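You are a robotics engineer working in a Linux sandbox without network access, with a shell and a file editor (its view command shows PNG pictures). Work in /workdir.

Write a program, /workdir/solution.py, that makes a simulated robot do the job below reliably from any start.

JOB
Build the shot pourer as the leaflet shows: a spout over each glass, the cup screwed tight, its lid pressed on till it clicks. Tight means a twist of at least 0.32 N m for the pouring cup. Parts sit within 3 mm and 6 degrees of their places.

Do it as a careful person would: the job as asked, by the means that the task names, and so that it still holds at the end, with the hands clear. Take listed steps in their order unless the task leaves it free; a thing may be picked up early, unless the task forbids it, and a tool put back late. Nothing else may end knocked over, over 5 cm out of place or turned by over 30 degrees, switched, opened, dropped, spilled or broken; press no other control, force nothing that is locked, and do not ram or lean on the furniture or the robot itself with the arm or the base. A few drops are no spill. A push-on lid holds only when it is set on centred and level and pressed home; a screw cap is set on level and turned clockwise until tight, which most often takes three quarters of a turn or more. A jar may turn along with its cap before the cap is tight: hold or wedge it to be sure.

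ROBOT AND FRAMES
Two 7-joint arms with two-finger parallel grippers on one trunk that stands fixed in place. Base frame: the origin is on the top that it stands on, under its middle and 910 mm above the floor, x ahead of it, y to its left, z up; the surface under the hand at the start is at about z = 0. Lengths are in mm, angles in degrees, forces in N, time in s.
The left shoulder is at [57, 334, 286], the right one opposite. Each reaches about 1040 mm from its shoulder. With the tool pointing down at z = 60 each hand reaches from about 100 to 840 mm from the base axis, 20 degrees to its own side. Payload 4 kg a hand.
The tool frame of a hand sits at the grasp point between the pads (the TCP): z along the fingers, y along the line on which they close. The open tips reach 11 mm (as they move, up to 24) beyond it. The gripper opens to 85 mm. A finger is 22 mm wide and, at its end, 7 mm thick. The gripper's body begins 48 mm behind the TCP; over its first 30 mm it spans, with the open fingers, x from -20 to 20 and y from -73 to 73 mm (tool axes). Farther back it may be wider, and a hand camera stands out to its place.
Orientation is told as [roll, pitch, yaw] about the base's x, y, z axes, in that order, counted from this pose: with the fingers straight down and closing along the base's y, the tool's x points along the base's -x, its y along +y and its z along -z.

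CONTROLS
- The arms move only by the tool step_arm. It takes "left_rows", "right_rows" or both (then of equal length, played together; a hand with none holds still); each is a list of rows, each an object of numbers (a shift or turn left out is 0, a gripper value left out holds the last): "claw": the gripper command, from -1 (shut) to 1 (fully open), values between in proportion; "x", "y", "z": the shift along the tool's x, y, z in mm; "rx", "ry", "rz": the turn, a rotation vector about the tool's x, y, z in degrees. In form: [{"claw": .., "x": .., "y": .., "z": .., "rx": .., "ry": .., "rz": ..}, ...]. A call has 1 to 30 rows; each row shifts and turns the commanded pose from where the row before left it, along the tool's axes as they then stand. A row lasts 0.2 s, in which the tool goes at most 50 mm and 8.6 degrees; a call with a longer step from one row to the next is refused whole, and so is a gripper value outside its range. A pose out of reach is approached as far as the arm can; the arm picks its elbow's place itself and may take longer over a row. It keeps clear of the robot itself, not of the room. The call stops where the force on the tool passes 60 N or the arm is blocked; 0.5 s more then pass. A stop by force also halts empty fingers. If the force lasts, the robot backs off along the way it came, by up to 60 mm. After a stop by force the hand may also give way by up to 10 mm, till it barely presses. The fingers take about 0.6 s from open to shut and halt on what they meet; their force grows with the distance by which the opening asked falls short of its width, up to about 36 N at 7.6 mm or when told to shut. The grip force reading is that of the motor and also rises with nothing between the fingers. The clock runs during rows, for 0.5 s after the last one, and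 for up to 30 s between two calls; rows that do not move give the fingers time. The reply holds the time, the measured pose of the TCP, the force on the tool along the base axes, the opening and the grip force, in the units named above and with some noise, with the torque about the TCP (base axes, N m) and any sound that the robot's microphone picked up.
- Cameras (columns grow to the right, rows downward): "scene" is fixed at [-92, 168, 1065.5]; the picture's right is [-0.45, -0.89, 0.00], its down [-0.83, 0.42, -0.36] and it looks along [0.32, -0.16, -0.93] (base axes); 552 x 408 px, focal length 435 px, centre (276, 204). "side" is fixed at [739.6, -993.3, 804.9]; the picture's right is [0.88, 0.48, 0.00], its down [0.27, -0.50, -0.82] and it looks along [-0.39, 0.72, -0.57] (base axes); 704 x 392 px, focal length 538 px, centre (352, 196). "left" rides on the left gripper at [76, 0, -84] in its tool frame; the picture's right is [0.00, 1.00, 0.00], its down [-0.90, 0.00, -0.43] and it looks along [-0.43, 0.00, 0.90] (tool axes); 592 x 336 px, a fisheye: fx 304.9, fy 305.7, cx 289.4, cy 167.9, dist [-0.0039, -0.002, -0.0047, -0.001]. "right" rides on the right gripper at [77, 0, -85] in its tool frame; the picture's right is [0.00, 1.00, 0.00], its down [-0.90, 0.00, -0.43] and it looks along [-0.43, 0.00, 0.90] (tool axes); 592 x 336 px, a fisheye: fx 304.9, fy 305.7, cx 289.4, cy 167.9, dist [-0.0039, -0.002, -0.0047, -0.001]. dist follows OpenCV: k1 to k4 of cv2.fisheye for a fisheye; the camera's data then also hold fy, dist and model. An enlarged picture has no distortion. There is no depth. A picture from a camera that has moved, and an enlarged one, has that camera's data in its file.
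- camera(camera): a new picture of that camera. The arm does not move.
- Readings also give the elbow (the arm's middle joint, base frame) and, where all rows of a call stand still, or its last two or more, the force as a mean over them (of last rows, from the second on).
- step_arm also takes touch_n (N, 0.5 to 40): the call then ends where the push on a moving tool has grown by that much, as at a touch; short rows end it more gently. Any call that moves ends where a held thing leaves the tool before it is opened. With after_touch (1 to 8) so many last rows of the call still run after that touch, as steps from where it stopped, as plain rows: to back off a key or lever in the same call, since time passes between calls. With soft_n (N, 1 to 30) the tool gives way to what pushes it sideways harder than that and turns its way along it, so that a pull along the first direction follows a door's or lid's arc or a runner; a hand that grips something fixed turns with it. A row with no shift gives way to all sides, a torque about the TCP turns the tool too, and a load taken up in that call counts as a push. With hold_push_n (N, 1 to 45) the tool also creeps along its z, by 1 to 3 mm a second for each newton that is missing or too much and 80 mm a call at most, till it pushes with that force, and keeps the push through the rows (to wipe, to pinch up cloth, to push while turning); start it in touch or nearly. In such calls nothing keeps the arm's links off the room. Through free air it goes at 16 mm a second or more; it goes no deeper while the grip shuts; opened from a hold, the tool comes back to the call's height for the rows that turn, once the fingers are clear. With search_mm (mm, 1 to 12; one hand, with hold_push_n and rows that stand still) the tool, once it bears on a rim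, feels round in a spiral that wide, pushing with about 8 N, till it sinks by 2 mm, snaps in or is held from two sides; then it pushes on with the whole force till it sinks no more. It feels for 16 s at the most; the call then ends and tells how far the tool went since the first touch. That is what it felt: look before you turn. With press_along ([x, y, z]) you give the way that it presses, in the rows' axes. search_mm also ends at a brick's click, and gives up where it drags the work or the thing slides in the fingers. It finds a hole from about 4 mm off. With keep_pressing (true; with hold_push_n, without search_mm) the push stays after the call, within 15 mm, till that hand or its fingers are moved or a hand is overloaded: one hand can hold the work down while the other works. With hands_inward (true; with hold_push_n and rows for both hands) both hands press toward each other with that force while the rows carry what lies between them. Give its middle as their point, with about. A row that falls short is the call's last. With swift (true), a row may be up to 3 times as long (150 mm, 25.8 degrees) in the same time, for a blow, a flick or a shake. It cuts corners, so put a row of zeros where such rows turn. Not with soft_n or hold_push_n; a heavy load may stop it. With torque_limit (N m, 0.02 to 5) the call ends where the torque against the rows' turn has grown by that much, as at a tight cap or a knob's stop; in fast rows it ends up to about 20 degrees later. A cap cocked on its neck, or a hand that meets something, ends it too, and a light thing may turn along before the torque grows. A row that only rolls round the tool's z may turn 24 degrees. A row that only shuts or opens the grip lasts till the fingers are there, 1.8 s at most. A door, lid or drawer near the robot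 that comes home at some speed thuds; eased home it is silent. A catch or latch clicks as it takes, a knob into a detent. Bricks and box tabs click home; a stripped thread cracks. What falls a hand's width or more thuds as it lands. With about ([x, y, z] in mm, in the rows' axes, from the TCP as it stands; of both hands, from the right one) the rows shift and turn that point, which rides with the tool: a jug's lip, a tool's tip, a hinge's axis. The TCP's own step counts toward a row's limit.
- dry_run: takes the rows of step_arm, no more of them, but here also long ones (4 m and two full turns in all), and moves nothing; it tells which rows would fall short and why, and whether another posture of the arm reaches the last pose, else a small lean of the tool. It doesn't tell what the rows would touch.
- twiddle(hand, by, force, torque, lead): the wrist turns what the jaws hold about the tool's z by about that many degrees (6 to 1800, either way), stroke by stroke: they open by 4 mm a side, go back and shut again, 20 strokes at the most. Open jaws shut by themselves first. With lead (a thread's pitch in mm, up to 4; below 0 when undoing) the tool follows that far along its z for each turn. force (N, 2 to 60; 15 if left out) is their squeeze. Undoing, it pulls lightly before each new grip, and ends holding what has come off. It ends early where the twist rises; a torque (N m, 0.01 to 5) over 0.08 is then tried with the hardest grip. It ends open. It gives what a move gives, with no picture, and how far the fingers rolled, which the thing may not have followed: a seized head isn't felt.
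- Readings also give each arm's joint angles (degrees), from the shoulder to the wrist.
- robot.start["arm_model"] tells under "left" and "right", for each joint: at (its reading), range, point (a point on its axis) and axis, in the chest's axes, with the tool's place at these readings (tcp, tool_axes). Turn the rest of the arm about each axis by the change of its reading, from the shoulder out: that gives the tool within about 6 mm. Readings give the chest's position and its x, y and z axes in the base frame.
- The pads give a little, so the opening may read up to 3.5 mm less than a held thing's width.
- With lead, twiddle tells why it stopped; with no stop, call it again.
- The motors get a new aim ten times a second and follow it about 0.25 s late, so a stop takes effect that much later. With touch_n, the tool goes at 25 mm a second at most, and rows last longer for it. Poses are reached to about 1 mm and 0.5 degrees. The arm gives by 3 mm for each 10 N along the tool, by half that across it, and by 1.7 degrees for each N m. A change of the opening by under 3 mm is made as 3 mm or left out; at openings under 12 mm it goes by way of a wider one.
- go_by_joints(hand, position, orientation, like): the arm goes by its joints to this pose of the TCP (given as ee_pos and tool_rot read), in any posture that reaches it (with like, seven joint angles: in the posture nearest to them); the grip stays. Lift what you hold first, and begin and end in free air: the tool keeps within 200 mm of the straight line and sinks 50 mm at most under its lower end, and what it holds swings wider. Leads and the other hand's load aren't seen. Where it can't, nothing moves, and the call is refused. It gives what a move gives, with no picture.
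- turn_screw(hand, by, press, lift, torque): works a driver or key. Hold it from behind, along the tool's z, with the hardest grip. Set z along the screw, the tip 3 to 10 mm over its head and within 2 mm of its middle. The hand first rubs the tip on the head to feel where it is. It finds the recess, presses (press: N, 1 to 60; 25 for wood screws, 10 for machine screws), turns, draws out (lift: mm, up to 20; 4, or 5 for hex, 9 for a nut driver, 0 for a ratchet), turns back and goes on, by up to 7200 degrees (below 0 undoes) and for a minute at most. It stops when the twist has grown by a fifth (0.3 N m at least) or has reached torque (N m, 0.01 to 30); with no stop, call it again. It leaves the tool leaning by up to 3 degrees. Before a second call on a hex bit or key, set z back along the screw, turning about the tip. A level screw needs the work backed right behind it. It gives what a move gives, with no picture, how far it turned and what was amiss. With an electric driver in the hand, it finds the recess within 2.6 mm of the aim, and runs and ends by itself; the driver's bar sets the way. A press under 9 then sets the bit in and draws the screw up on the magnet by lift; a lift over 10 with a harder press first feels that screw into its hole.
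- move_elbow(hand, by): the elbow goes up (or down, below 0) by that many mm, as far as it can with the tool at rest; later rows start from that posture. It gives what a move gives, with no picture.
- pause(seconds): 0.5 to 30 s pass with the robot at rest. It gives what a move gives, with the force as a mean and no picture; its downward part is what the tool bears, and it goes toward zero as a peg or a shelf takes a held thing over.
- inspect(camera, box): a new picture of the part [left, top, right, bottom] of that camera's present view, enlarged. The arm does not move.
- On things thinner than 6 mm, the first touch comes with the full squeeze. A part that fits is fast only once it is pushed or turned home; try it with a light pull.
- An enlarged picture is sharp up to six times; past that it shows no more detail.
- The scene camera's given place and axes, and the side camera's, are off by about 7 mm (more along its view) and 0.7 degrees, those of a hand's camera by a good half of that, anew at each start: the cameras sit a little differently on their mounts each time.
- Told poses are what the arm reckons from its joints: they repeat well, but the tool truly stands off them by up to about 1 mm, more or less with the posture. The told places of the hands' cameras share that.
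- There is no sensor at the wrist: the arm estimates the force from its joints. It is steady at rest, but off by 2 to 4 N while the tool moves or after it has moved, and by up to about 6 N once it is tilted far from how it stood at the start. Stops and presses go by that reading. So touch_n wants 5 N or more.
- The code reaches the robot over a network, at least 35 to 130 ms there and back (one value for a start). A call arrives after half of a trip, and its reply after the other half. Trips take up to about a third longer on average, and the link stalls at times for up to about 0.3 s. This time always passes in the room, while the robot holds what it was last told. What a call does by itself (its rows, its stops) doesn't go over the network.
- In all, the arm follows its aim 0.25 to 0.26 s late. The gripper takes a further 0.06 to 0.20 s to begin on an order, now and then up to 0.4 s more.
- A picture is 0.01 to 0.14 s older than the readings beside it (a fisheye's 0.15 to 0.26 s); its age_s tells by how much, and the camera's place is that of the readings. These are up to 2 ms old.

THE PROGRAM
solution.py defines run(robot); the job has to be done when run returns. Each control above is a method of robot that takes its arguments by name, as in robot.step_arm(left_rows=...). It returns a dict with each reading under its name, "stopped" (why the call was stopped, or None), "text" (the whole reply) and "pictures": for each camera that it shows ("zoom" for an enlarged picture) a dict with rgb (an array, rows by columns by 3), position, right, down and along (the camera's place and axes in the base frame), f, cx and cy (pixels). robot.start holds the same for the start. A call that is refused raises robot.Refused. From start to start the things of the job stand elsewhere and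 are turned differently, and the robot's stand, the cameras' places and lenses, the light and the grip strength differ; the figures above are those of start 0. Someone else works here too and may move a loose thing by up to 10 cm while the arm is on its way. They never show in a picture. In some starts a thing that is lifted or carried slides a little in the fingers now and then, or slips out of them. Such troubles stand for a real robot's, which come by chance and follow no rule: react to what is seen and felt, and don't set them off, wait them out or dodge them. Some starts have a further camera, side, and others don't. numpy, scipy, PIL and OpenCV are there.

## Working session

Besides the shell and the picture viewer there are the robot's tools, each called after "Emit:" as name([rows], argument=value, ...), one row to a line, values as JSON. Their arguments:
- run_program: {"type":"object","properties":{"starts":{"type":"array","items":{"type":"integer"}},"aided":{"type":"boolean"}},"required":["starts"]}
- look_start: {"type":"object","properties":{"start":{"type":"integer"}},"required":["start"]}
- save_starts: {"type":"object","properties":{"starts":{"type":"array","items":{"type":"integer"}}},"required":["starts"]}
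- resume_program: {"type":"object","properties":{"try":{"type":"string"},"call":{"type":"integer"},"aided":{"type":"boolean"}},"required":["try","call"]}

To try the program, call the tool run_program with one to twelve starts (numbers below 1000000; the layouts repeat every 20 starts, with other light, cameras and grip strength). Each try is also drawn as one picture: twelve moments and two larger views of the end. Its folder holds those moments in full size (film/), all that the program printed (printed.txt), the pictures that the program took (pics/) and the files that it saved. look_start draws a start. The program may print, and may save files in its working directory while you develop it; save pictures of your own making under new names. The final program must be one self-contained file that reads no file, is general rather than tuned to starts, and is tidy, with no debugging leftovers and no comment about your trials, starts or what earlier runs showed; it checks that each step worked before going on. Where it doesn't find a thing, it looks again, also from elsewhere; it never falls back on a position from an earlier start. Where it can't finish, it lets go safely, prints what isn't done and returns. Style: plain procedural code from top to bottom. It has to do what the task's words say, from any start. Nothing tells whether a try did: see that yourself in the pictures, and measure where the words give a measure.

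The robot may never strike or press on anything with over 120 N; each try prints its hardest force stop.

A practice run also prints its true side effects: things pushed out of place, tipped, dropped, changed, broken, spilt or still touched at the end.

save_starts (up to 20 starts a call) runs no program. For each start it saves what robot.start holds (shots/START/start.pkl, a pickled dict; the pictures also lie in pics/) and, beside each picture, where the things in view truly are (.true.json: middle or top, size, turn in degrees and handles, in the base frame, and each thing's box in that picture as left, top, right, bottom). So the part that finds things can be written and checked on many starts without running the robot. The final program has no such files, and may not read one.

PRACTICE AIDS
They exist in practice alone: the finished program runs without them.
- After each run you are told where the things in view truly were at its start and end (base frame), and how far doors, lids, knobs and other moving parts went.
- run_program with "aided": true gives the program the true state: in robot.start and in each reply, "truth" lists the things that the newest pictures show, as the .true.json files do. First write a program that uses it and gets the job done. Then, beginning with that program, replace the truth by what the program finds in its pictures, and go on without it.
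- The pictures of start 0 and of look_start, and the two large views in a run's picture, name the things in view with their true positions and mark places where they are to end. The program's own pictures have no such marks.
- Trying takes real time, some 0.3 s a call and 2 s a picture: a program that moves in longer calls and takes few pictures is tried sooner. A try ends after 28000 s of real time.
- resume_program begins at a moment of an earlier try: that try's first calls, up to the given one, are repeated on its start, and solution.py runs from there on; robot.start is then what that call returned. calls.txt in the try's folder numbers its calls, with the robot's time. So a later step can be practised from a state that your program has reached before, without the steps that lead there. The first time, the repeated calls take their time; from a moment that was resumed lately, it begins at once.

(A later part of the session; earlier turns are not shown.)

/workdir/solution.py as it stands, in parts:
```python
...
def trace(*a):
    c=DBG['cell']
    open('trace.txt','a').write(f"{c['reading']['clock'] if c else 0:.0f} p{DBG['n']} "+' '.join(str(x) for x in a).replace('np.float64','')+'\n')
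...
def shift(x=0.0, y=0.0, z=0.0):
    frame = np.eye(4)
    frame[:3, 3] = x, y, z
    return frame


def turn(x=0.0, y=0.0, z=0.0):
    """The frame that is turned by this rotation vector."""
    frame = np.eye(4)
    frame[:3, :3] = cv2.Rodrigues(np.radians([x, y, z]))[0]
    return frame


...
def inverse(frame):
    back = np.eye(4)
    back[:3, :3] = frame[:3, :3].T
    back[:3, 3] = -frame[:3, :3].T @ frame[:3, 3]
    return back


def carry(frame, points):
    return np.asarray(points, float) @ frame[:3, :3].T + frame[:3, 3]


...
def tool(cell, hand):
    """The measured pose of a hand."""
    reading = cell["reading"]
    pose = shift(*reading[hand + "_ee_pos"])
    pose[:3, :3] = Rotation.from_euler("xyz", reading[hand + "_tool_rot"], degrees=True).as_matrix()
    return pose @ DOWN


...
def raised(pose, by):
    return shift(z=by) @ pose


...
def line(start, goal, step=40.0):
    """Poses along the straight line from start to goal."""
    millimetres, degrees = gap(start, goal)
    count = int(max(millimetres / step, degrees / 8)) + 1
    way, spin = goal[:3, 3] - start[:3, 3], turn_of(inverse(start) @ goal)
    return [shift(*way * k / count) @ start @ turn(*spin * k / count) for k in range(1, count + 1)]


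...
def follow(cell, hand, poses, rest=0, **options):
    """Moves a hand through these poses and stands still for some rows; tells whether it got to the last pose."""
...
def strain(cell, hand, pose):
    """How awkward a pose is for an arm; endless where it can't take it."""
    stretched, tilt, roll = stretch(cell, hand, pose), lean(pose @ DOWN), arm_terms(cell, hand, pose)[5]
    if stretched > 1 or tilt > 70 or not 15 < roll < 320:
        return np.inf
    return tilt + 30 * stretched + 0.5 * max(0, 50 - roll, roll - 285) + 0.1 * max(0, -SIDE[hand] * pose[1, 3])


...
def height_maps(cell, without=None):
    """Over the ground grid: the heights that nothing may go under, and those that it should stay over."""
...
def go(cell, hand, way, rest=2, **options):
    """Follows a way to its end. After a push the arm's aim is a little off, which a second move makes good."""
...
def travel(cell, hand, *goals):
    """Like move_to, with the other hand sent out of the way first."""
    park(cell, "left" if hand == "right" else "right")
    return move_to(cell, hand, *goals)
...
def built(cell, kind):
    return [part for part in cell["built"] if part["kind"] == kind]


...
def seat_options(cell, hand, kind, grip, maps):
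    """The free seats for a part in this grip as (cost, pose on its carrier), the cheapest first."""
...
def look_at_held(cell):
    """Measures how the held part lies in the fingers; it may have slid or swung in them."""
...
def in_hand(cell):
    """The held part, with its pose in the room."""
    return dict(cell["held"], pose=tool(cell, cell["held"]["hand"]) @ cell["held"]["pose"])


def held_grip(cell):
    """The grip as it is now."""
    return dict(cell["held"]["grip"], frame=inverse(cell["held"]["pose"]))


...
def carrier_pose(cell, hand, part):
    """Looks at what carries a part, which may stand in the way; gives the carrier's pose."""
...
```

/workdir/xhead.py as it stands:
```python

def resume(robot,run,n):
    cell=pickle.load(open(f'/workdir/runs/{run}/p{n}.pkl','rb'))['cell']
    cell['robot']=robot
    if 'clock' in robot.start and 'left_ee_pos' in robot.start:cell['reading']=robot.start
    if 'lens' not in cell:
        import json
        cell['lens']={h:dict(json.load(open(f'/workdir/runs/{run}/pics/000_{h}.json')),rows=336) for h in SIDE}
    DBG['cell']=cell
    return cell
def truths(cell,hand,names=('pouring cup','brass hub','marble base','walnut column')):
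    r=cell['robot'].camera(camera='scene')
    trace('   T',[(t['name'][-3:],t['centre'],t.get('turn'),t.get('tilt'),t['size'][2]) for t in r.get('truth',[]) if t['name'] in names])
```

```bash
cd /workdir; cat runs/012_start5/trace.txt | cut -c1-330
```

```text
610 p0    T [('ase', [339.0, 20.0, 29.0], None, 0, 40.0), ('umn', [339.0, 20.0, 66.0], None, 0, 75.0), ('hub', [339.0, 20.0, 113.0], None, 0, 51.0), ('cup', [338.0, 20.0, 182.0], None, 0, 96.0)]
618 p0   twiddle [-0.2 -0.1  3.8] [-0.3, -1.0, -0.6] [0.17, -0.1, -0.03] 70.4  {'fingers rolled': 120.0, 'strokes': 2}
618 p0    T [('ase', [339.0, 20.0, 29.0], None, 0, 40.0), ('umn', [339.0, 20.0, 66.0], None, 0, 75.0), ('hub', [339.0, 20.0, 113.0], None, 0, 51.0), ('cup', [339.0, 20.0, 181.0], None, 0, 96.0)]
626 p0   twiddle [-0.7  0.6  3.5] [0.1, -1.4, 0.7] [0.26, -0.01, -0.01] 70.4  {'fingers rolled': 120.0, 'strokes': 2}
626 p0    T [('ase', [339.0, 20.0, 29.0], None, 0, 40.0), ('umn', [339.0, 20.0, 66.0], None, 0, 75.0), ('hub', [340.0, 20.0, 113.0], None, 0, 51.0), ('cup', [340.0, 20.0, 181.0], None, 0, 96.0)]
649 p0   twiddle [-1.1  1.   3.4] [-1.8, -0.5, -1.0] [0.06, -0.27, -0.03] 70.4  {'fingers rolled': 120.0, 'strokes': 2}
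649 p0    T [('ase', [339.0, 20.0, 29.0], None, 0, 40.0), ('umn', [339.0, 20.0, 66.0], None, 0, 75.0), ('hub', [339.0, 20.0, 113.0], None, 0, 51.0), ('cup', [339.0, 20.0, 180.0], None, 0, 96.0)]
680 p0   twiddle [0.1 0.3 2.7] [1.3, -0.5, 1.0] [0.01, 0.12, -0.04] 69.5  {'fingers rolled': 240.0, 'strokes': 3}
680 p0    T [('ase', [339.0, 20.0, 29.0], None, 0, 40.0), ('umn', [339.0, 20.0, 66.0], None, 0, 75.0), ('hub', [339.0, 20.0, 113.0], None, 0, 51.0), ('cup', [339.0, 20.0, 179.0], None, 0, 96.0)]
701 p0   twiddle [1.3 1.7 2.1] [1.9, -0.3, 0.9] [0.12, 0.21, 0.02] 69.5  {'fingers rolled': 240.0, 'strokes': 3}
701 p0    T [('ase', [339.0, 20.0, 29.0], None, 0, 40.0), ('umn', [339.0, 20.0, 66.0], None, 0, 75.0), ('hub', [339.0, 20.0, 113.0], None, 0, 51.0), ('cup', [340.0, 20.0, 177.0], None, 0, 96.0)]
722 p0   twiddle [1.8 1.  0.9] [0.2, -0.2, -1.0] [0.03, -0.06, -0.07] 69.5  {'fingers rolled': 240.0, 'strokes': 2}
722 p0    T [('ase', [339.0, 20.0, 29.0], None, 0, 40.0), ('umn', [339.0, 20.0, 66.0], None, 0, 75.0), ('hub', [339.0, 20.0, 113.0], None, 0, 51.0), ('cup', [340.0, 20.0, 176.0], None, 0, 96.0)]
743 p0   twiddle [1.8 0.6 0.8] [2.9, 0.5, 0.8] [-0.13, 0.39, -0.06] 69.2 the twist at the wrist rose to the torque asked for {'fingers rolled': 11.0, 'strokes': 2}
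743 p0    T [('ase', [339.0, 20.0, 29.0], None, 0, 40.0), ('umn', [339.0, 20.0, 66.0], None, 0, 75.0), ('hub', [339.0, 20.0, 113.0], None, 0, 51.0), ('cup', [339.0, 20.0, 176.0], None, 0, 96.0)]
743 p0 : [[1.0, 0.0, 0.0], [0.0, 1.0, 0.0], [0.0, 0.0, 1.0]]
fingers rolled: 11.0
strokes: 2
stopped: the twist at the wrist rose to the torque asked for
```

```bash
cd /workdir && for r in 011_start0 011_start2 011_start5; do echo == $r; awk '/plan spout/{f=1} /plan cup/{f=0} f' runs/$r/trace.txt | grep -E ' line | lower| search| in |SEATED|MISHAP| carrier' | cut -c1-150 | head -64; done
```

```text
== 011_start0
349 p83 MISHAP spout no hand can get hold of it
395 p96  carrier 0.77 [-0.5 -0.2  0.2] [ 0.6 -0.1  0.1]
398 p96   line 0 [ 0.31  0.03 -0.65] [ 0.2  -0.37  0.14]
399 p96   lower6 [ 0.6 -0.2  8.5] [-0.9, 0.5, 0.2] [-0.3, -0.09, -0.13] 18.1 TOUCH 
416 p96   search [ 1.7 -2.   5. ] [-0.7, -0.9, 6.6] [-0.26, 0.07, -0.02] 18.1  {'the right tool went since the first touch': [1.3, -1.7, -2.4]}
417 p97  in 0 [2.4 6.5 0.2] right [-1.87  1.17 -6.52] 0
419 p99  carrier 0.76 [-0.8 -0.  -0. ] [ 0.6 -0.1 -0.2]
421 p99   line 0 [-0.07 -0.22 -0.12] [-0.03  0.03  0.11]
423 p99   lower6 [ 0.6 -0.7  8.4] [0.8, -0.2, 0.8] [-0.05, 0.12, -0.06] 18.1 TOUCH 
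423 p100  in 1 [0.9 8.5 0.3] right [-0.47  0.68 -8.51] 0
425 p102  carrier 0.77 [-0.9 -0.2 -0.2] [ 0.6 -0.1 -0.2]
428 p102   line 1 [0.02 0.09 0.33] [ 0.36  0.11 -0.05]
430 p102   lower6 [ 0.5 -1.2  9.8] [0.1, -2.1, 2.1] [-0.25, 0.04, -0.03] 18.1 TOUCH 
433 p102   search [ 0.2 -3.5 -2.9] [0.7, 0.2, 1.8] [-0.1, 0.08, -0.09] 18.1 it sank and bears again, or is held from two sides {'the right tool went s
434 p103  in 2 [2.6 0.5 1.5] right [-2.53  0.29 -0.54] 0
437 p105  carrier 0.77 [-1.  -0.2  0.1] [ 0.6 -0.1 -0.7]
441 p105   line 2 [ 0.26 -0.07 -0.31] [ 0.15  0.03 -0.18]
443 p105   lower6 [ 0.3 -1.   8.6] [0.7, -1.5, 0.6] [-0.18, 0.07, 0.0] 18.1 TOUCH 
443 p106  in 3 [0.7 9.1 0.3] right [-0.97  0.47 -9.05] 0
445 p108  carrier 0.81 [-0.7 -0.1  0.1] [ 0.6 -0.1 -1. ]
452 p108   line 4 [0.11 0.58 0.25] [ 0.18 -0.15  0.12]
453 p108   lower6 [ 0.6 -0.9  9.1] [0.5, -0.6, 0.5] [-0.18, 0.13, 0.04] 18.1 TOUCH 
456 p108   search [ 1.3 -3.5 -2.5] [0.3, 0.8, 0.1] [-0.2, 0.22, -0.12] 18.1 it sank and bears again, or is held from two sides {'the right tool went s
457 p109  in 4 [2.9 0.5 0.2] right [-2.7   1.16 -0.38] 0
460 p109 MISHAP spout it won't go into its seat
469 p110  aside [ 346. -297.   11.] 0 tool 0 -1.1 stopped in row 6 (right hand): the force on the tool changed by as much as was asked; the commanded 
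519 p123  carrier 0.79 [-0.9  0.  -0. ] [ 0.5 -0.1 -0.7]
525 p123   line 3 [-0.22 -0.1   0.18] [-0.31 -0.17  0.34]
526 p123   lower6 [ 0.8 -0.5  6.9] [0.7, 0.8, 0.5] [-0.33, -0.04, -0.17] 18.1 TOUCH 
536 p123   search [ 0.4  4.6 -4.5] [0.1, 0.2, 1.2] [0.12, 0.08, 0.09] 18.1 it sank and bears again, or is held from two sides {'the right tool went si
537 p124  in 0 [ 5.4 -1.3  0.2] right [5.35 0.26 1.47] 0
540 p126  carrier 0.79 [-0.7 -0.3  0.1] [ 0.6 -0.1 -0.3]
542 p126   line 0 [ 0.13 -0.07 -0.09] [ 0.06  0.23 -0.07]
544 p126   lower6 [ 1.4 -0.7  7.5] [-0.1, 0.4, 1.4] [-0.34, 0.12, 0.04] 18.1 TOUCH 
544 p127  in 1 [1.3 8.2 0.2] right [-0.05  1.26 -8.25] 0
545 p129  carrier 0.77 [-0.9 -0.1  0. ] [ 0.6 -0.1 -0.2]
549 p129   line 1 [-0.06  0.07  0.37] [-0.22  0.45 -0.32]
550 p129   lower6 [ 0.4 -0.2 10.5] [-0.7, -1.7, 1.8] [-0.18, 0.06, -0.03] 18.1 TOUCH 
554 p129   search [ 1.  -3.2 -3. ] [0.7, 0.6, 2.0] [-0.15, 0.15, 0.08] 18.1 it sank and bears again, or is held from two sides {'the right tool went s
556 p130  in 2 [2.7 0.5 1.5] right [-2.5   1.02 -0.55] 0
558 p132  carrier 0.76 [-0.9 -0.2 -0.1] [ 0.6 -0.1 -0.6]
562 p132   line 2 [0.19 0.17 0.28] [ 0.03  0.28 -0.19]
564 p132   lower6 [ 0.5 -1.1  9.9] [0.4, -1.1, 1.3] [-0.23, 0.17, 0.01] 18.1 TOUCH 
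564 p133  in 3 [1.2 9.8 0.4] right [-0.86  0.47 -9.86] 0
565 p135  carrier 0.77 [-1.   0.1  0.2] [ 0.6 -0.1 -1.1]
568 p135   line 0 [ 0.1   0.09 -0.95] [ 0.07 -0.25 -0.09]
569 p135   lower6 [ 0.9 -0.7  9.2] [0.4, 0.9, -0.4] [-0.28, 0.17, -0.07] 18.1 TOUCH 
587 p135   search [ 0.8 -3.3 -3.4] [-1.2, -1.0, 6.5] [-0.23, -0.03, -0.03] 18.1  {'the right tool went since the first touch': [0.5, -2.8, -2.7]}
588 p136  in 4 [ 2.9 -2.5  0.5] right [-2.71  0.69  2.62] 0
590 p136 MISHAP spout it won't go into its seat
600 p137  aside [ 346. -297.   11.] 0 tool 4 -0.6 stopped in row 6 (right hand): the force on the tool changed by as much as was asked; the commanded 
649 p150  carrier 0.79 [-0.9  0.   0. ] [ 0.5 -0.1 -1.9]
652 p150   line 1 [ 0.12 -0.16  0.22] [-0.08 -0.08 -0.01]
654 p150   lower6 [ 0.2 -1.1 10.1] [0.0, -1.5, 1.4] [-0.16, 0.0, -0.12] 18.1 TOUCH 
657 p150   search [ 0.5 -3.9 -3. ] [0.2, 2.0, 0.4] [-0.4, 0.09, 0.11] 18.1 it sank and bears again, or is held from two sides {'the right tool went si
658 p151  in 0 [2.2 0.7 1.3] right [-2.22  0.17 -0.71] 0
661 p152  carrier 0.78 [-1.1 -0.2 -0.2] [ 0.6 -0.2 -2.2]
661 p153  SEATED spout 0.82 [0.6 0.6 1.5] e[-0.4 -0.2  0.6] t2/3
684 p156 MISHAP spout the left hand did not get where it was sent (stopped in row 4 (left hand): the held thing left the tool; the commanded pose is n
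733 p169  carrier 0.64 [ 0.2 -0.5  0.5] [ 0.7 -0.2 -2. ]
740 p169   line 4 [-0.21  0.34 -0.27] [ 0.26 -0.09  0.03]
741 p169   lower6 [ 0.3  0.3 10.8] [-0.9, 1.1, 1.2] [-0.15, -0.23, 0.02] 18.1 TOUCH 
758 p169   search [1.4 2.4 5.4] [-2.4, 1.9, 6.1] [-0.38, -0.14, 0.02] 18.1  {'the left tool went since the first touch': [1.2, 1.4, -5.1]}
759 p170  in 0 [2.4 6.8 0.4] left [ 2.32 -1.01 -6.79] 1
== 011_start2
374 p91  carrier 0.82 [ 1.1 -0.2  0.4] [ 0.2 -0.1  0.1]
378 p91   line 1 [-0.08  0.19 -0.68] [-0.1  -0.08 -0.14]
379 p91   lower6 [-0.1 -0.5 10.6] [-0.6, 0.7, 1.4] [-0.33, -0.01, -0.05] 18.0 TOUCH 
385 p91   search [ 0.1 -4.4 -2. ] [-2.0, 1.9, 0.3] [-0.27, -0.15, -0.05] 18.0 it sank and bears again, or is held from two sides {'the right tool went
386 p92  in 0 [3.2 1.6 3.2] right [-3.38 -0.04 -1.29] 0
388 p94  carrier 0.83 [ 1.1 -0.5  0.3] [ 0.2 -0.1  1.3]
395 p94   line 4 [-0.15 -0.34  0.12] [-0.1   0.03 -0.1 ]
397 p94   lower6 [0.4 0.7 8.8] [0.4, 1.4, 1.8] [-0.08, 0.07, 0.08] 18.0 TOUCH 
397 p95  in 1 [0.9 8.9 0. ] right [-0.23  0.36 -8.9 ] 0
399 p97  carrier 0.84 [ 1.  -0.4  0.4] [ 0.2 -0.1 -0.1]
401 p97   line 0 [ 0.16  0.2  -0.43] [ 0.23 -0.18 -0.15]
403 p97   lower6 [ 0.2 -0.5  9.7] [-1.1, 1.0, 0.5] [-0.19, -0.08, 0.05] 18.0 TOUCH 
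410 p97   search [-0.7 -7.1  5. ] [-0.8, 2.4, 3.0] [-0.32, -0.01, -0.12] 18.0 it sank and bears again, or is held from two sides {'the right tool went
411 p98  in 2 [7.  7.7 0. ] right [-7.86 -0.22 -6.83] 0
413 p100  carrier 0.84 [ 0.8 -0.4  0.6] [ 0.2 -0.1  0. ]
415 p100   line 0 [ 0.09 -0.25  0.37] [0.08 0.03 0.36]
417 p100   lower6 [0.7 0.4 8.6] [0.0, 0.9, 1.5] [-0.23, 0.06, 0.06] 18.0 TOUCH 
417 p101  in 3 [0.9 8.6 0.3] right [-0.42  0.67 -8.58] 0
418 p103  carrier 0.84 [ 0.7 -0.4  0.3] [ 0.3 -0.1  0. ]
422 p103   line 1 [ 0.23 -0.21  0.01] [ 0.   -0.02  0.34]
424 p103   lower6 [0.8 0.4 8.6] [-0.5, 1.8, 1.9] [-0.24, 0.0, -0.02] 18.0 TOUCH 
431 p103   search [-1.   5.6 -1.5] [0.4, 2.9, 3.0] [-0.22, 0.12, -0.09] 18.0 it sank and bears again, or is held from two sides {'the right tool went 
432 p104  in 4 [4.8 0.8 4.5] right [ 4.57 -0.95 -1.34] 0
434 p104 MISHAP spout it won't go into its seat
442 p105  aside [ 303. -163.    9.] 0 tool 2 -0.9 stopped in row 6 (right hand): the force on the tool changed by as much as was asked; the commanded 
486 p118  carrier 0.85 [ 0.9 -0.1  0.2] [ 0.2 -0.1 -0.1]
490 p118   line 1 [ 0.    0.34 -0.38] [-0.05  0.14  0.16]
491 p118   lower6 [-0.  -0.5 11.6] [-0.9, -0.8, 1.6] [-0.14, -0.07, 0.0] 18.0 TOUCH 
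495 p118   search [-0.4 -3.2 -1.4] [-0.6, 1.1, 2.6] [-0.29, -0.17, -0.11] 18.0 it sank and bears again, or is held from two sides {'the right tool wen
496 p119  in 0 [3.  1.1 0.7] right [-2.86 -0.78 -1.07] 0
498 p121  carrier 0.86 [ 1.1 -0.2  0.2] [ 0.1 -0.1  0.5]
501 p121   line 1 [0.21 0.16 0.08] [0.14 0.06 0.33]
503 p121   lower6 [ 0.4 -0.3 10.7] [-1.2, 1.4, 1.5] [-0.26, -0.11, -0.06] 18.0 TOUCH 
503 p122  in 1 [ 0.5 10.8  0.2] right [ -0.08   0.43 -10.76] 0
505 p124  carrier 0.86 [ 0.9 -0.3  0.1] [ 0.1 -0.1  0. ]
508 p124   line 1 [ 0.23 -0.08 -0.34] [0.14 0.12 0.05]
510 p124   lower6 [-0.2 -1.  11.2] [-0.9, 0.1, 2.6] [-0.28, 0.0, 0.04] 18.0 TOUCH 
513 p124   search [-0.5 -3.7 -1.6] [-0.8, 0.7, 2.1] [-0.13, 0.0, -0.1] 18.0 it sank and bears again, or is held from two sides {'the right tool went s
514 p125  in 2 [2.9 1.1 1.2] right [-2.9 -0.4 -1.1] 0
516 p127  carrier 0.86 [ 1.  -0.4  0.3] [ 0.1 -0.1  0.5]
518 p127   line 0 [-0.14 -0.04  0.07] [ 0.06 -0.19  0.02]
520 p127   lower6 [-0.5 -0.3  9.7] [-1.8, 1.6, 0.5] [-0.22, -0.13, 0.03] 18.0 TOUCH 
520 p128  in 3 [0.5 9.7 0.1] right [-0.2  -0.54 -9.72] 0
522 p130  carrier 0.86 [ 1.1 -0.2  0. ] [ 0.1 -0.1  1.3]
526 p130   line 2 [ 0.09  0.01 -0.37] [0.07 0.26 0.37]
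527 p130   lower6 [ 0.8 -0.7 13. ] [-1.0, -0.4, 1.8] [-0.34, 0.06, -0.05] 18.0 TOUCH 
531 p130   search [ 0.4 -3.8 -1.5] [-2.1, 0.4, 2.2] [-0.21, -0.22, -0.05] 18.0 it sank and bears again, or is held from two sides {'the right tool wen
532 p131  in 4 [2.6 1.1 4. ] right [-2.55  0.13 -1.11] 0
534 p131 MISHAP spout it won't go into its seat
542 p132  aside [ 303. -165.    9.] 0 tool 3 16.4 stopped in row 2 (right hand): the force on the tool changed by as much as was asked; the commanded 
588 p145  carrier 0.07 [ 0.5  0.  -0.1] [-0.1 -0.   0. ]
588 p145 MISHAP spout the hub isn't where it was
597 p146  aside [ 353. -308.    9.] 0 tool 0 0.7 stopped in row 6 (right hand): the force on the tool changed by as much as was asked; the commanded p
643 p159  carrier 0.07 [ 0.4  0.1 -0.1] [-0.   0.2 -0.4]
643 p159 MISHAP spout the hub isn't where it was
653 p160  aside [ 365. -314.    9.] 0 tool 1 1.1 stopped in row 6 (right hand): the force on the tool changed by as much as was asked; the commanded p
696 p173  carrier 0.08 [ 0.3  0.5 -0.1] [-0.   0.   0.5]
696 p173 MISHAP spout the hub isn't where it was
706 p174  aside [ 365. -314.    9.] 0 tool 0 0.7 stopped in row 6 (right hand): the force on the tool changed by as much as was asked; the commanded p
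752 p187  carrier 0.1 [ 0.5  0.2 -0.1] [-0.   0.   0.1]
752 p187 MISHAP spout the hub isn't where it was
762 p188  aside [ 365. -312.    9.] 0 tool 2 0.8 stopped in row 6 (right hand): the force on the tool changed by as much as was asked; the commanded p
809 p201  carrier 0.07 [-0.6  0.8  0.3] [-0.2 -0.2  0.2]
809 p201 MISHAP spout the hub isn't where it was
== 011_start5
344 p85  carrier 0.73 [-0.   0.9  0.5] [-0.4 -0.3  0.4]
347 p85   line 1 [-0.14 -0.16 -0.09] [ 0.1  -0.13 -0.13]
349 p85   lower6 [0.3 0.2 9.5] [0.8, -1.4, 0.0] [0.11, 0.01, -0.05] 18.0 TOUCH 
366 p85   search [ 2.  -1.7 -1.3] [5.3, -0.6, 8.9] [0.42, 0.43, -0.18] 18.0  {'the right tool went since the first touch': [0.8, -1.2, -1.5]}
367 p86  in 0 [ 2.8 -0.8  0.3] right [2.12 1.87 0.86] 1
369 p88  carrier 0.71 [-0.1  0.   0.3] [-0.5 -0.3 -1.9]
376 p88   line 4 [-0.54  0.43  0.04] [-0.09 -0.01  0.11]
378 p88   lower6 [ 1.  -0.4 10.2] [0.6, -2.0, 2.3] [0.16, -0.25, 0.01] 18.0 TOUCH 
378 p89  in 1 [ 1.3 10.1  0.5] right [  1.72  -0.18 -10.08] 1
380 p91  carrier 0.7 [-0.2  0.2  0.4] [-0.5 -0.3 -1.5]
382 p91   line 0 [ 0.1  -0.17 -0.37] [-0.1   0.09 -0.21]
384 p91   lower6 [ 0.7 -0.9  0.2] [-0.9, -1.7, 4.4] [0.15, -0.22, 0.03] 18.0  
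384 p92  in 2 [ 1.1 -1.6  5.2] right [0.94 0.34 1.67] 1
387 p93  carrier 0.76 [0.  0.4 0.3] [-0.3 -0.1 -0.9]
387 p94  SEATED spout 0.83 [ 0.8 -0.2  1.1] e[0.3 1.8 0.2] t1/4
403 p99  carrier 0.81 [-0.5  0.2  0.6] [ 0.  -0.2 -1.5]
407 p99   line 1 [ 0.2  -0.16  0.48] [ 0.43 -0.18 -0.02]
409 p99   lower6 [ 0.5  0.  -1.3] [2.0, -2.3, 1.7] [0.34, 0.25, 0.08] 18.0  
409 p100  in 0 [ 1.1 -1.1  1.4] right [1.1  0.11 1.08] 0
412 p101  carrier 0.8 [-0.5  0.2  0.6] [ 0.2 -0.3 -2. ]
412 p102  SEATED spout 0.81 [0.4 0.7 2.3] e[-0.6  0.9 -0.7] t3/4
428 p107  carrier 0.68 [-0.1 -0.7  0.6] [ 0.3 -0.2 -1.4]
431 p107   line 1 [ 0.23  0.05 -0.13] [-0.09 -0.22  0.21]
433 p107   lower6 [ 1.   1.1 -0.5] [-1.5, 1.1, 2.6] [-0.04, -0.22, -0.05] 18.0  
433 p108  in 0 [ 1.4 -1.1  0.7] right [1.06 0.99 1.13] 1
436 p109  carrier 0.74 [-0.4 -0.5  0.4] [-0.  -0.1 -0.8]
436 p110  SEATED spout 0.83 [0.3 0.9 1.6] e[-0.8  0.2  0.3] t1/4
455 p115  carrier 0.81 [-0.3 -0.4  0.4] [ 0.1 -0.1 -0.7]
461 p115   line 3 [ 0.1  -0.12  0.33] [-0.1  -0.22 -0.44]
463 p115   lower6 [-0.4 -0.5 -1.3] [-0.1, -2.8, 2.0] [0.21, -0.13, 0.04] 18.0  
463 p116  in 0 [ 0.5 -1.1  1.6] right [-0.39 -0.32  1.06] 0
466 p117  carrier 0.81 [-0.4 -0.6  0.4] [ 0.3 -0.2 -0.9]
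466 p118  SEATED spout 0.84 [1.  0.4 2.5] e[-0.6 -0.5 -1.4] t3/4
495 p122  aside [358. 259.   9.] 0 tool 14 -0.5 stopped in row 6 (left hand): the force on the tool changed by as much as was asked; the commanded pos
514 p127  carrier 0.85 [0.1 0.2 0.2] [ 0.1  0.  -1. ]
521 p127   line 4 [0.04 0.3  0.61] [0.07 0.3  0.12]
523 p127   lower6 [ 0.3  0.9 -1.6] [-1.5, 0.6, 2.2] [0.09, -0.23, -0.04] 18.0  
523 p128  in 0 [ 0.8 -1.2  0.7] left [ 0.17 -0.74  1.23] 0
526 p129  carrier 0.84 [ 0.1 -0.4 -0.6] [-0.1 -0.2 -1.2]
526 p130  SEATED spout 0.89 [1.  0.8 1.8] e[ 0.1  0.2 -1. ] t2/3
549 p134  aside [382. 259.   9.] 0 tool 26 -0.3 stopped in row 6 (left hand): the force on the tool changed by as much as was asked; the commanded pos
568 p139  carrier 0.8 [-1.1 -0.6 -0.5] [ 0.  -0.3 -0.3]
575 p139   line 4 [ 0.18 -0.88  0.04] [ 0.1  -0.02 -0.04]
577 p139   lower6 [ 0.4 -0.2 -0.6] [0.4, 1.7, 3.5] [-0.01, -0.07, -0.06] 18.0  
577 p140  in 0 [ 0.5 -0.2  0.5] left [ 0.23 -0.39  0.18] 0
580 p141  carrier 0.86 [-1.  -1.  -0.5] [-0.1 -0.   0.1]
580 p142  SEATED spout 0.8 [0.5 0.3 2. ] e[ 0.1  0.  -1.6] t2/4
```

```bash
cd /workdir && cat > callno.sh <<'E'
# usage: callno.sh run picture-number
grep inspect runs/$1/calls.txt | sed -n "$2p"
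E
grep -E ' p(8[0-9]|9[0-6]) ' runs/011_start0/trace.txt | cut -c1-260; sh callno.sh 011_start0 95; grep -E ' p(8[89]|9[01]) ' runs/011_start2/trace.txt | cut -c1-200; sh callno.sh 011_start2 90
```

```text
338 p80  SEATED glass 0.77 [0.1 2.4 0.3] e[ 0.3 -0.3  1.8] t0/0
338 p80 plan spout right 94 seat [ 380. -353.   39.] lean 0 w 18
343 p81  high (0.76, 0.98) e[-1.1  0.9  0.9] t0/0
343 p81 plan spout right 78 seat [ 380. -354.   39.] lean 0 w 18
346 p82  close (0.09, 0.17) (0.43, 0.98) e[-35.9 -42.1   0.9] t10/0 e[-36.1 -42.2   0.1] t0/0
346 p82 plan spout right 75 seat [ 380. -354.   39.] lean 0 w 18
349 p83 gone spout [ 368. -372.   20.] (0.05, 0.14)
349 p83  high (0.75, 1.0) e[-0.9  0.6  1. ] t9/0
349 p83 MISHAP spout no hand can get hold of it
366 p91 survey [442.  21.] [('cu', 64, 429, -195, 0), ('sp', 82, 404, -328, 9), ('sp', 86, 287, -372, 0), ('sp', 70, 166, -3, 9), ('sp', 83, 175, -152, 8), ('sp', 88, 294, -201, 0), ('sp', 71, 195, -315, 2), ('li', 73, 466, -325, 1)]
366 p91 plan spout right 106 seat [ 315. -195.   39.] lean 0 w 18
381 p92  high (0.84, 0.98) e[-1.1  1.3  0.7] t0/0
381 p92 plan spout right 91 seat [ 315. -194.   39.] lean 0 w 18
384 p93  close (0.95, 0.98) (0.81, 0.98) e[-1.5  0.6  0.8] t0/0 e[-1.   1.   1.6] t0/0
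384 p93 plan spout right 77 seat [ 315. -194.   46.] lean 0 w 18
390 p93  grip 18.1 ((0.9525732649763012), (0.2729368828654116))
392 p94  held 0.9 [-1.3  0.5  3.4] [-0.2 -0.8 -0.6] e[-2.1 -0.  -0.8] t1/0
395 p95  held 0.87 [ 0.4  0.1 -0.4] [ 0.2 -0.7 -0.2] e[-0.6 -1.2 -0. ] t1/1
395 p96  carrier 0.77 [-0.5 -0.2  0.2] [ 0.6 -0.1  0.1]
398 p96   line 0 [ 0.31  0.03 -0.65] [ 0.2  -0.37  0.14]
399 p96   lower6 [ 0.6 -0.2  8.5] [-0.9, 0.5, 0.2] [-0.3, -0.09, -0.13] 18.1 TOUCH 
416 p96   search [ 1.7 -2.   5. ] [-0.7, -0.9, 6.6] [-0.26, 0.07, -0.02] 18.1  {'the right tool went since the first touch': [1.3, -1.7, -2.4]}
314 395.3 s inspect
362 p88  close (0.82, 0.96) (0.75, 0.99) e[ 1.7 -0.5  3.2] t5/9 e[ 1.4 -0.4  1.7] t7/9
362 p88 plan spout right 87 seat [157.  50.  39.] lean 7 w 18
367 p88  grip 18.0 ((0.63704024114551), (0.49204311029803227))
369 p89  held 0.9 [-4.9 -0.4  2.1] [0.2 4.5 0.1] e[-0.6  0.6 -2.6] t11/9
374 p90  held 0.94 [-0.2 -0.1 -0.2] [-0.1  1.   0.4] e[ 0.8 -2.6 -2.5] t1/2
374 p91  carrier 0.82 [ 1.1 -0.2  0.4] [ 0.2 -0.1  0.1]
378 p91   line 1 [-0.08  0.19 -0.68] [-0.1  -0.08 -0.14]
379 p91   lower6 [-0.1 -0.5 10.6] [-0.6, 0.7, 1.4] [-0.33, -0.01, -0.05] 18.0 TOUCH 
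385 p91   search [ 0.1 -4.4 -2. ] [-2.0, 1.9, 0.3] [-0.27, -0.15, -0.05] 18.0 it sank and bears again, or is held from two sides {'the right tool went since the first touch': [0.0, -3.4, -11.4]}
304 374.4 s inspect
```

```bash
cd /workdir && cat > x5.py <<'E'

def over_peg(home, side, apart, height, tilt):
    """A spout's pose with one outer corner of its hole lowest, so far off its peg's top corner."""
    return (home @ shift(4.5 + apart, side * (4.5 + apart), 12.8 + height) @ turn(-side * tilt, tilt)
            @ shift(-4.86, -side * 4.86))

def corner_at(cell,home,side):
    c=carry(inverse(home)@in_hand(cell)['pose'],(4.86,side*4.86,0))
    return (np.array([c[0]-4.5,side*c[1]-4.5,c[2]-12.8])).round(1)

def run(robot):
    cell=resume(robot,'011_start0',95)
    held=cell['held'];hand=held['hand']
    rng=np.random.default_rng(1)
    T=18
    for trial in range(16):
      try:
        options = [pose for _, pose in seat_options(cell, hand, 'spout', held_grip(cell), height_maps(cell))]
        place=options[trial//4%len(options)]
        travel(cell,hand,raised(built(cell,'hub')[0]['pose']@place@inverse(held['pose']),35))
        look_at_held(cell)
        true_home = carrier_pose(cell, hand, in_hand(cell)) @ place
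        off=[(0,0,0),(0,0,0),(0,0,1),(0,0,-1)][trial%4]+np.r_[rng.uniform(-1,1,2),0]*(trial%4>0)
        home=true_home@shift(*off)
        back=inverse(held['pose'])
        costs=[strain(cell,hand,over_peg(home,s,3.5,0,T)@back) for s in (1,-1)]
        side=(1,-1)[int(np.argmin(costs))]
        at=lambda *a:over_peg(home,side,*a)@back
        log=[]
        go(cell,hand,line(cell['aim'][hand],at(3.5,6,T)),rest=1);log.append(corner_at(cell,home,side))
        go(cell,hand,line(cell['aim'][hand],at(3.5,-2,T),3),rest=0);log.append(corner_at(cell,home,side))
        go(cell,hand,line(cell['aim'][hand],at(-1.5,-2,T),1.5),rest=0);log.append(corner_at(cell,home,side))
        log.append(cell['reading'][hand+'_contact_force'])
        go(cell,hand,[at(np.interp(t,(0,5,T),(0.36,-1,-1.5)),np.interp(t,(0,5,10,T),(-5,-3.8,-2.9,-2)),t) for t in np.linspace(T,0,10)[1:]],rest=0);log.append(corner_at(cell,home,side))
        log.append(cell['reading'][hand+'_contact_force'])
        goal=home@back
        aim=cell['aim'][hand]
        follow(cell,hand,line(aim,raised(goal,2.5),3),touch_n=6)
        trace('TRY',trial,off.round(1),side,np.round(costs),*log,'STOP' if cell['reading']['stopped'] else 'ok',(tool(cell,hand)-goal)[:3,3].round(1),cell['reading'][hand+'_contact_force'])
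        go(cell,hand,line(cell['aim'][hand],raised(goal,16),4)+[raised(goal,35)])
      except RuntimeError as e:
        trace('ERR',e);break
E
cat src/[0-9]*.py xhead.py x5.py > solution.py
```

```text
(no output)
```

Emit:
resume_program(try="011_start0", call=314, aided=true)

```text
start 0: the program ran to its end; ended at 590 s after 160 calls; force stops 0; side effects: sp spout5 is still touched; picture: runs/013_start0/film.png
truly, at the start (base frame, mm): marble base middle [339.0, 20.0, 29.0], turned -90.0 degrees; walnut column middle [530.0, 349.0, 47.0], turned 139.0 degrees; brass hub middle [304.0, 395.0, 35.0], turned -90.0 degrees; shot glass middle [172.0, 137.0, 37.0], turned 107.0 degrees; copper spout middle [169.0, 0.0, 15.0], turned 31.0 degrees; shot glass middle [279.0, 211.0, 37.0], turned 107.0 degrees; copper spout middle [290.0, -376.0, 19.0], turned -40.0 degrees; shot glass middle [407.0, 406.0, 37.0], turned -109.0 degrees; copper spout middle [179.0, -156.0, 19.0], turned -51.0 degrees; shot glass middle [533.0, 287.0, 37.0], turned -101.0 degrees; copper spout middle [194.0, -317.0, 19.0], turned 101.0 degrees; shot glass middle [355.0, 196.0, 37.0], turned -79.0 degrees; copper spout middle [294.0, -205.0, 19.0], turned -157.0 degrees; shot glass middle [455.0, 282.0, 37.0], turned -156.0 degrees; copper spout middle [368.0, -375.0, 19.0], turned -123.0 degrees; pouring cup middle [430.0, -196.0, 57.0], turned 82.0 degrees
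truly, at the end (base frame, mm): marble base middle [340.0, 20.0, 29.0], turned -90.0 degrees; walnut column middle [340.0, 20.0, 67.0], turned 147.0 degrees; brass hub middle [340.0, 21.0, 114.0], turned -156.0 degrees; shot glass middle [254.0, 69.0, 57.0], turned 167.0 degrees; copper spout middle [169.0, 0.0, 15.0], turned 31.0 degrees; shot glass middle [339.0, 119.0, 57.0], turned -73.0 degrees; copper spout middle [290.0, -376.0, 19.0], turned -40.0 degrees; shot glass middle [255.0, -29.0, 57.0], turned 132.0 degrees; copper spout middle [179.0, -156.0, 19.0], turned -51.0 degrees; shot glass middle [340.0, -78.0, 57.0], turned -86.0 degrees; copper spout middle [194.0, -317.0, 19.0], turned 101.0 degrees; shot glass middle [425.0, 70.0, 57.0], turned 102.0 degrees; copper spout middle [284.0, 61.0, 151.0], turned 146.0 degrees; shot glass middle [425.0, -29.0, 57.0], turned 144.0 degrees; copper spout middle [403.0, -332.0, 19.0], turned -123.0 degrees; pouring cup middle [430.0, -196.0, 57.0], turned 82.0 degrees
```

```bash
cd /workdir; cat runs/013_start0/trace.txt | cut -c1-250
```

```text
397 p1  held 0.89 [ 0.3  0.1 -0.3] [ 0.3 -0.7 -0.2] e[-0.1 -0.8  0.1] t1/1
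397 p2  carrier 0.77 [-0.4 -0.4 -0. ] [ 0.6 -0.1  0.1]
405 p2 TRY 0 [0. 0. 0.] 1 [27. 28.] [3.6 4.4 6.1] [ 2.9  3.2 -2.1] [-1.4 -1.3 -1.6] [1.8, -1.8, 1.0] [ 1.7  0.9 -3.8] [0.4, -2.5, 3.1] STOP [ 0.2 -0.6  8.3] [0.7, 0.4, -1.0]
408 p3  held 0.89 [ 0.2  0.1 -0.3] [ 0.2 -0.   0.1] e[-0.1 -1.4  0.2] t1/1
408 p4  carrier 0.78 [-1.1  0.1 -0.1] [ 0.6 -0.1 -0.5]
417 p4 TRY 1 [-0.7  0.9  0. ] 1 [26. 29.] [3.3 4.2 5.6] [ 3.4  3.8 -2.6] [-0.9 -1.4 -1.1] [0.5, -1.8, -0.1] [ 0.3  0.5 -4. ] [1.4, -2.6, 2.0] STOP [ 0.2 -0.1  8.9] [0.7, -1.7, 2.3]
420 p5  held 0.88 [-1.1  0.  -0.1] [0.1 3.8 0.2] e[-1.  -0.6 -1.2] t3/1
420 p6  carrier 0.77 [-1.2 -0.1 -0.2] [ 0.6 -0.1 -0.3]
428 p6 TRY 2 [-0.4 -0.2  1. ] 1 [24. 24.] [3.2 3.2 5.9] [ 3.4  3.3 -2.3] [-1.4 -1.2 -1.5] [0.3, -2.1, 1.0] [ 0.4  0.4 -4.5] [1.3, -0.5, -0.1] STOP [ 0.4 -1.   7.4] [-0.2, -0.3, 1.9]
431 p7  held 0.83 [-0.  -0.   0.2] [ 0.  -0.5 -0.2] e[-0.5 -1.7 -1.6] t1/3
431 p8  carrier 0.8 [-1.1 -0.   0. ] [ 0.6 -0.1 -0.1]
439 p8 TRY 3 [ 0.7 -0.2 -1. ] 1 [24. 25.] [2.8 3.1 5.8] [ 3.6  2.6 -2.2] [-1.2 -0.9 -2. ] [0.7, -1.0, -1.3] [-0.1  0.5 -4.3] [1.4, 0.4, -0.9] ok [ 0.1 -0.   2.5] [0.3, 0.4, -0.2]
444 p9  held 0.93 [ 0.9 -0.   0.3] [ 0.2 -2.9  0.5] e[-1.3 -0.2 -0. ] t3/2
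444 p10  carrier 0.79 [-0.4  0.8  0.3] [ 0.4 -0.3 -2.3]
453 p10 TRY 4 [0. 0. 0.] 1 [26. 28.] [3.8 4.1 5.6] [ 3.8  3.5 -2.2] [-1.1 -1.1 -1.7] [-2.3, -0.9, 1.0] [ 0.8 -0.2 -3.3] [-1.3, -1.4, 3.7] STOP [-0.5 -0.1  9.1] [-0.4, -0.7, 1.7]
456 p11  held 0.92 [0.1 0.  0. ] [ 0.1 -0.3  0.1] e[-1.8 -0.1 -0.7] t0/1
456 p12  carrier 0.76 [-0.5  0.3  0.1] [ 0.4 -0.4 -4.6]
464 p12 TRY 5 [0.5 0.1 0. ] 1 [26. 28.] [3.2 3.6 6.4] [ 3.3  3.  -1.9] [-0.8 -1.3 -2.1] [-1.5, -1.5, -0.5] [ 0.4 -0.2 -3.1] [-1.6, -2.5, 6.0] STOP [-0.2 -0.   9.3] [-0.5, -1.0, 3.0]
468 p13  held 0.92 [ 0.  0. -0.] [ 0.1 -0.1  0. ] e[-1.8 -0.1  0.3] t0/1
468 p14  carrier 0.76 [-0.5  0.4  0.1] [ 0.3 -0.4 -5.2]
476 p14 TRY 6 [-0.3  0.6  1. ] 1 [26. 28.] [3.1 3.5 6. ] [ 3.5  3.8 -2.6] [-1.4 -2.  -1.8] [-1.7, -0.6, -0.5] [-0.2  0.3 -4. ] [-0.7, -0.6, 3.3] STOP [0.3 0.1 8.1] [-0.1, 0.2, 0.9]
479 p15  held 0.93 [-0.  0.  0.] [ 0. -0.  0.] e[-1.5 -0.1 -0.5] t0/1
479 p16  carrier 0.76 [-0.6  0.3 -0. ] [ 0.4 -0.3 -2.1]
487 p16 TRY 7 [-0.4 -0.1 -1. ] 1 [26. 28.] [2.4 3.2 6.3] [ 3.7  3.2 -2.1] [-0.7 -1.8 -2.5] [-1.1, -0.9, -1.9] [ 0.6  0.3 -4.8] [0.4, 1.7, 0.5] ok [0.3 0.5 2.7] [-0.2, 0.2, 0.3]
494 p17  held 0.93 [ 0.1  0.  -0.5] [ 0.1  0.3 -0.3] e[ 0.5 -0.5 -0.3] t1/1
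494 p18  carrier 0.73 [-0.8 -0.5 -0.1] [ 0.5  0.2 -4.2]
502 p18 TRY 8 [0. 0. 0.] 1 [26. 27.] [3.6 4.2 6.2] [ 3.5  3.7 -2.2] [-0.6 -1.  -1. ] [3.7, 1.1, 2.6] [ 1.6  0.6 -3.1] [4.7, -0.1, 4.2] ok [-0.6 -0.6  1.1] [1.1, 0.5, 0.6]
506 p19  held 0.94 [ 0.2  0.  -0.3] [ 0.1 -0.1  0. ] e[ 0.5 -0.1  0. ] t1/1
506 p20  carrier 0.7 [-0.3 -0.6 -0.1] [ 0.5  0.1 -3.1]
514 p20 TRY 9 [-0.6 -0.5  0. ] 1 [26. 27.] [3.6 3.8 6.4] [ 3.4  3.7 -2.8] [-0.7 -1.1 -0.8] [3.6, 1.0, 0.7] [ 1.7  0.9 -2.9] [4.2, -2.3, 3.9] ok [-1.   0.3  1.5] [2.2, 0.1, 0.3]
517 p21  held 0.94 [ 0.1  0.  -0.2] [ 0.1 -0.1 -0. ] e[ 0.2 -0.8  1.2] t1/1
517 p22  carrier 0.76 [-0.6 -0.6  0.2] [ 0.5  0.1 -3. ]
526 p22 TRY 10 [ 0.5 -0.4  1. ] 1 [26. 27.] [3.1 3.7 6. ] [ 2.8  3.1 -2.2] [-0.5 -1.1 -2.1] [2.1, 0.4, 0.7] [ 0.9  0.2 -4.4] [3.0, -1.4, 2.4] ok [-0.3  0.   1.4] [0.3, 0.2, -0.6]
529 p23  held 0.93 [ 0.1  0.  -0.1] [ 0. -0.  0.] e[-0.2 -0.7  0.7] t1/1
529 p24  carrier 0.74 [-0.8 -0.5  0. ] [ 0.4  0.2 -3.2]
537 p24 TRY 11 [-0.  1. -1.] 1 [26. 27.] [3.5 4.  5.7] [ 3.3  3.5 -2.6] [-1.1 -1.1 -1.1] [2.2, 0.2, 0.2] [ 0.  -0.1 -4.6] [1.1, 0.5, -1.4] ok [0.1 0.1 1.8] [0.5, -0.4, -0.3]
545 p25  held 0.8 [ 0.2  0.1 -0. ] [ 0.1 -0.5  0.1] e[-0.2  1.4  1.2] t0/1
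545 p26  carrier 0.8 [0.2 0.6 0.3] [ 0.2 -0.3 -2.8]
553 p26 TRY 12 [0. 0. 0.] 1 [33. 35.] [3.4 3.2 5.6] [ 3.2  3.3 -1.8] [-1.7 -1.8 -2.2] [-1.1, 0.8, -1.2] [ 0.9  0.6 -4.5] [0.0, 0.5, -1.8] ok [-0.1  0.2  2.5] [0.6, -0.2, 0.0]
557 p27  held 0.8 [ 0.1  0.  -0.1] [ 0.1 -0.1  0. ] e[-0.6  1.2  1.4] t0/2
557 p28  carrier 0.73 [-0.2  0.5  0.1] [ 0.1 -0.3 -3.8]
565 p28 TRY 13 [ 0.1 -0.4  0. ] 1 [33. 35.] [3.7 4.  6.1] [ 3.5  3.7 -2.9] [-1.5 -1.6 -1.8] [-1.3, -0.3, -1.4] [ 0.9 -0.2 -4.1] [0.7, -0.2, -0.3] ok [-0.3  0.   1.8] [0.6, 0.8, 0.1]
568 p29  held 0.81 [-0.1 -0.   0.3] [ 0.1  0.1 -0. ] e[-0.4  0.9  0.7] t1/2
568 p30  carrier 0.73 [0.3 0.3 0. ] [ 0.2 -0.3 -4.4]
576 p30 TRY 14 [-0.7  0.9  1. ] 1 [33. 35.] [3.6 3.7 5.8] [ 3.4  3.4 -1.8] [-0.6 -1.2 -2.3] [-2.2, 1.6, -0.4] [ 0.8 -0.1 -4.7] [-0.5, 0.3, -2.1] ok [ 0.3 -0.   2. ] [1.1, 1.3, -0.1]
580 p31  held 0.83 [0. 0. 0.] [ 0.  0. -0.] e[-0.7  0.8  0.9] t1/2
580 p32  carrier 0.73 [-0.1  0.2  0.3] [ 0.2 -0.2 -4.2]
588 p32 TRY 15 [ 0.  -0.8 -1. ] 1 [33. 35.] [3.9 3.8 6.3] [ 3.9  3.2 -2.2] [-1.5 -1.1 -2.1] [-1.8, 0.7, -0.5] [ 0.2 -0.2 -5.2] [0.1, 0.8, -0.9] ok [ 0.2 -0.   2.3] [1.3, 0.1, -0.9]
```

```bash
cd /workdir && sed -i 's/T=18/T=20/; s/for trial in range(16)/for trial in range(24)/; s/off=\[(0,0,0),(0,0,0),(0,0,1),(0,0,-1)\]\[trial%4\]+np.r_\[rng.uniform(-1,1,2),0\]\*(trial%4>0)/off=np.r_[rng.uniform(-1,1,2),(-.7,-1.4,-2.1,-3)[trial%4]]/; s/raised(goal,2.5),3)/raised(goal,2.5-off[2]),3)/' x5.py && sed -i 's/side=(1,-1)\[int(np.argmin(costs))\]/side=(1,-1)[(trial+trial\/\/4)%2]/' x5.py && cat src/[0-9]*.py xhead.py x5.py > solution.py
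```

```text
(no output)
```

Emit:
resume_program(try="011_start0", call=314, aided=false)

```text
start 0: the program ran to its end; ended at 449 s after 44 calls; force stops 0; side effects: sp spout5 is still touched; picture: runs/014_start0/film.png
truly, at the start (base frame, mm): marble base middle [339.0, 20.0, 29.0], turned -90.0 degrees; walnut column middle [530.0, 349.0, 47.0], turned 139.0 degrees; brass hub middle [304.0, 395.0, 35.0], turned -90.0 degrees; shot glass middle [172.0, 137.0, 37.0], turned 107.0 degrees; copper spout middle [169.0, 0.0, 15.0], turned 31.0 degrees; shot glass middle [279.0, 211.0, 37.0], turned 107.0 degrees; copper spout middle [290.0, -376.0, 19.0], turned -40.0 degrees; shot glass middle [407.0, 406.0, 37.0], turned -109.0 degrees; copper spout middle [179.0, -156.0, 19.0], turned -51.0 degrees; shot glass middle [533.0, 287.0, 37.0], turned -101.0 degrees; copper spout middle [194.0, -317.0, 19.0], turned 101.0 degrees; shot glass middle [355.0, 196.0, 37.0], turned -79.0 degrees; copper spout middle [294.0, -205.0, 19.0], turned -157.0 degrees; shot glass middle [455.0, 282.0, 37.0], turned -156.0 degrees; copper spout middle [368.0, -375.0, 19.0], turned -123.0 degrees; pouring cup middle [430.0, -196.0, 57.0], turned 82.0 degrees
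truly, at the end (base frame, mm): marble base middle [340.0, 20.0, 29.0], turned -90.0 degrees; walnut column middle [340.0, 18.0, 67.0], turned 150.0 degrees; brass hub middle [340.0, 14.0, 115.0], turned -150.0 degrees; shot glass middle [254.0, 69.0, 57.0], turned 167.0 degrees; copper spout middle [169.0, 0.0, 15.0], turned 31.0 degrees; shot glass middle [339.0, 119.0, 57.0], turned -73.0 degrees; copper spout middle [290.0, -376.0, 19.0], turned -40.0 degrees; shot glass middle [255.0, -29.0, 57.0], turned 132.0 degrees; copper spout middle [179.0, -156.0, 19.0], turned -51.0 degrees; shot glass middle [340.0, -78.0, 57.0], turned -86.0 degrees; copper spout middle [194.0, -317.0, 19.0], turned 101.0 degrees; shot glass middle [425.0, 70.0, 57.0], turned 102.0 degrees; copper spout middle [280.0, -13.0, 153.0], turned -149.0 degrees; shot glass middle [425.0, -29.0, 57.0], turned 144.0 degrees; copper spout middle [403.0, -332.0, 19.0], turned -123.0 degrees; pouring cup middle [430.0, -196.0, 57.0], turned 82.0 degrees
```

```bash
cd /workdir; grep -E 'TRY|ERR' runs/014_start0/trace.txt | cut -c1-250
```

```text
405 p2 TRY 0 [ 0.   0.9 -0.7] 1 [29. 42.] [3.9 3.5 5.6] [ 3.8  3.4 -2. ] [-1.5 -1.1 -1.6] [1.5, -1.4, 0.6] [ 1.3  0.4 -3.3] [0.1, -4.4, 4.8] STOP [ 0.1 -1.2  9.7] [1.4, -1.9, 2.2]
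417 p4 TRY 1 [-0.7  0.9 -1.4] -1 [29. 43.] [3.2 3.8 5.6] [ 3.1  3.6 -2.1] [-1.  -1.9 -2.5] [-1.8, 0.2, -1.3] [ 0.2  0.6 -5. ] [1.0, -1.0, 0.9] ok [-0.2 -0.4  3.4] [0.7, -0.1, -0.2]
429 p6 TRY 2 [-0.4 -0.2 -2.1] 1 [29. 45.] [3.7 4.8 5.9] [ 3.2  3.3 -1.9] [-0.5 -1.9 -2.2] [0.3, 0.4, -0.3] [ 0.1  0.6 -5.6] [0.0, 0.4, -1.5] ok [-0.9 -0.4  4.3] [0.0, 0.8, 0.3]
444 p8 TRY 3 [ 0.7 -0.2 -3. ] -1 [29. 47.] [3.4 3.1 6.3] [ 4.1  3.2 -2.4] [-0.4 -1.8 -1.5] [-0.8, -4.3, 3.4] [-0.8 -0.  -2.6] [0.0, -1.8, 6.6] STOP [ 0.7  0.8 10.3] [-0.1, -0.2, 2.9]
448 p10 ERR the hub isn't where it was
```

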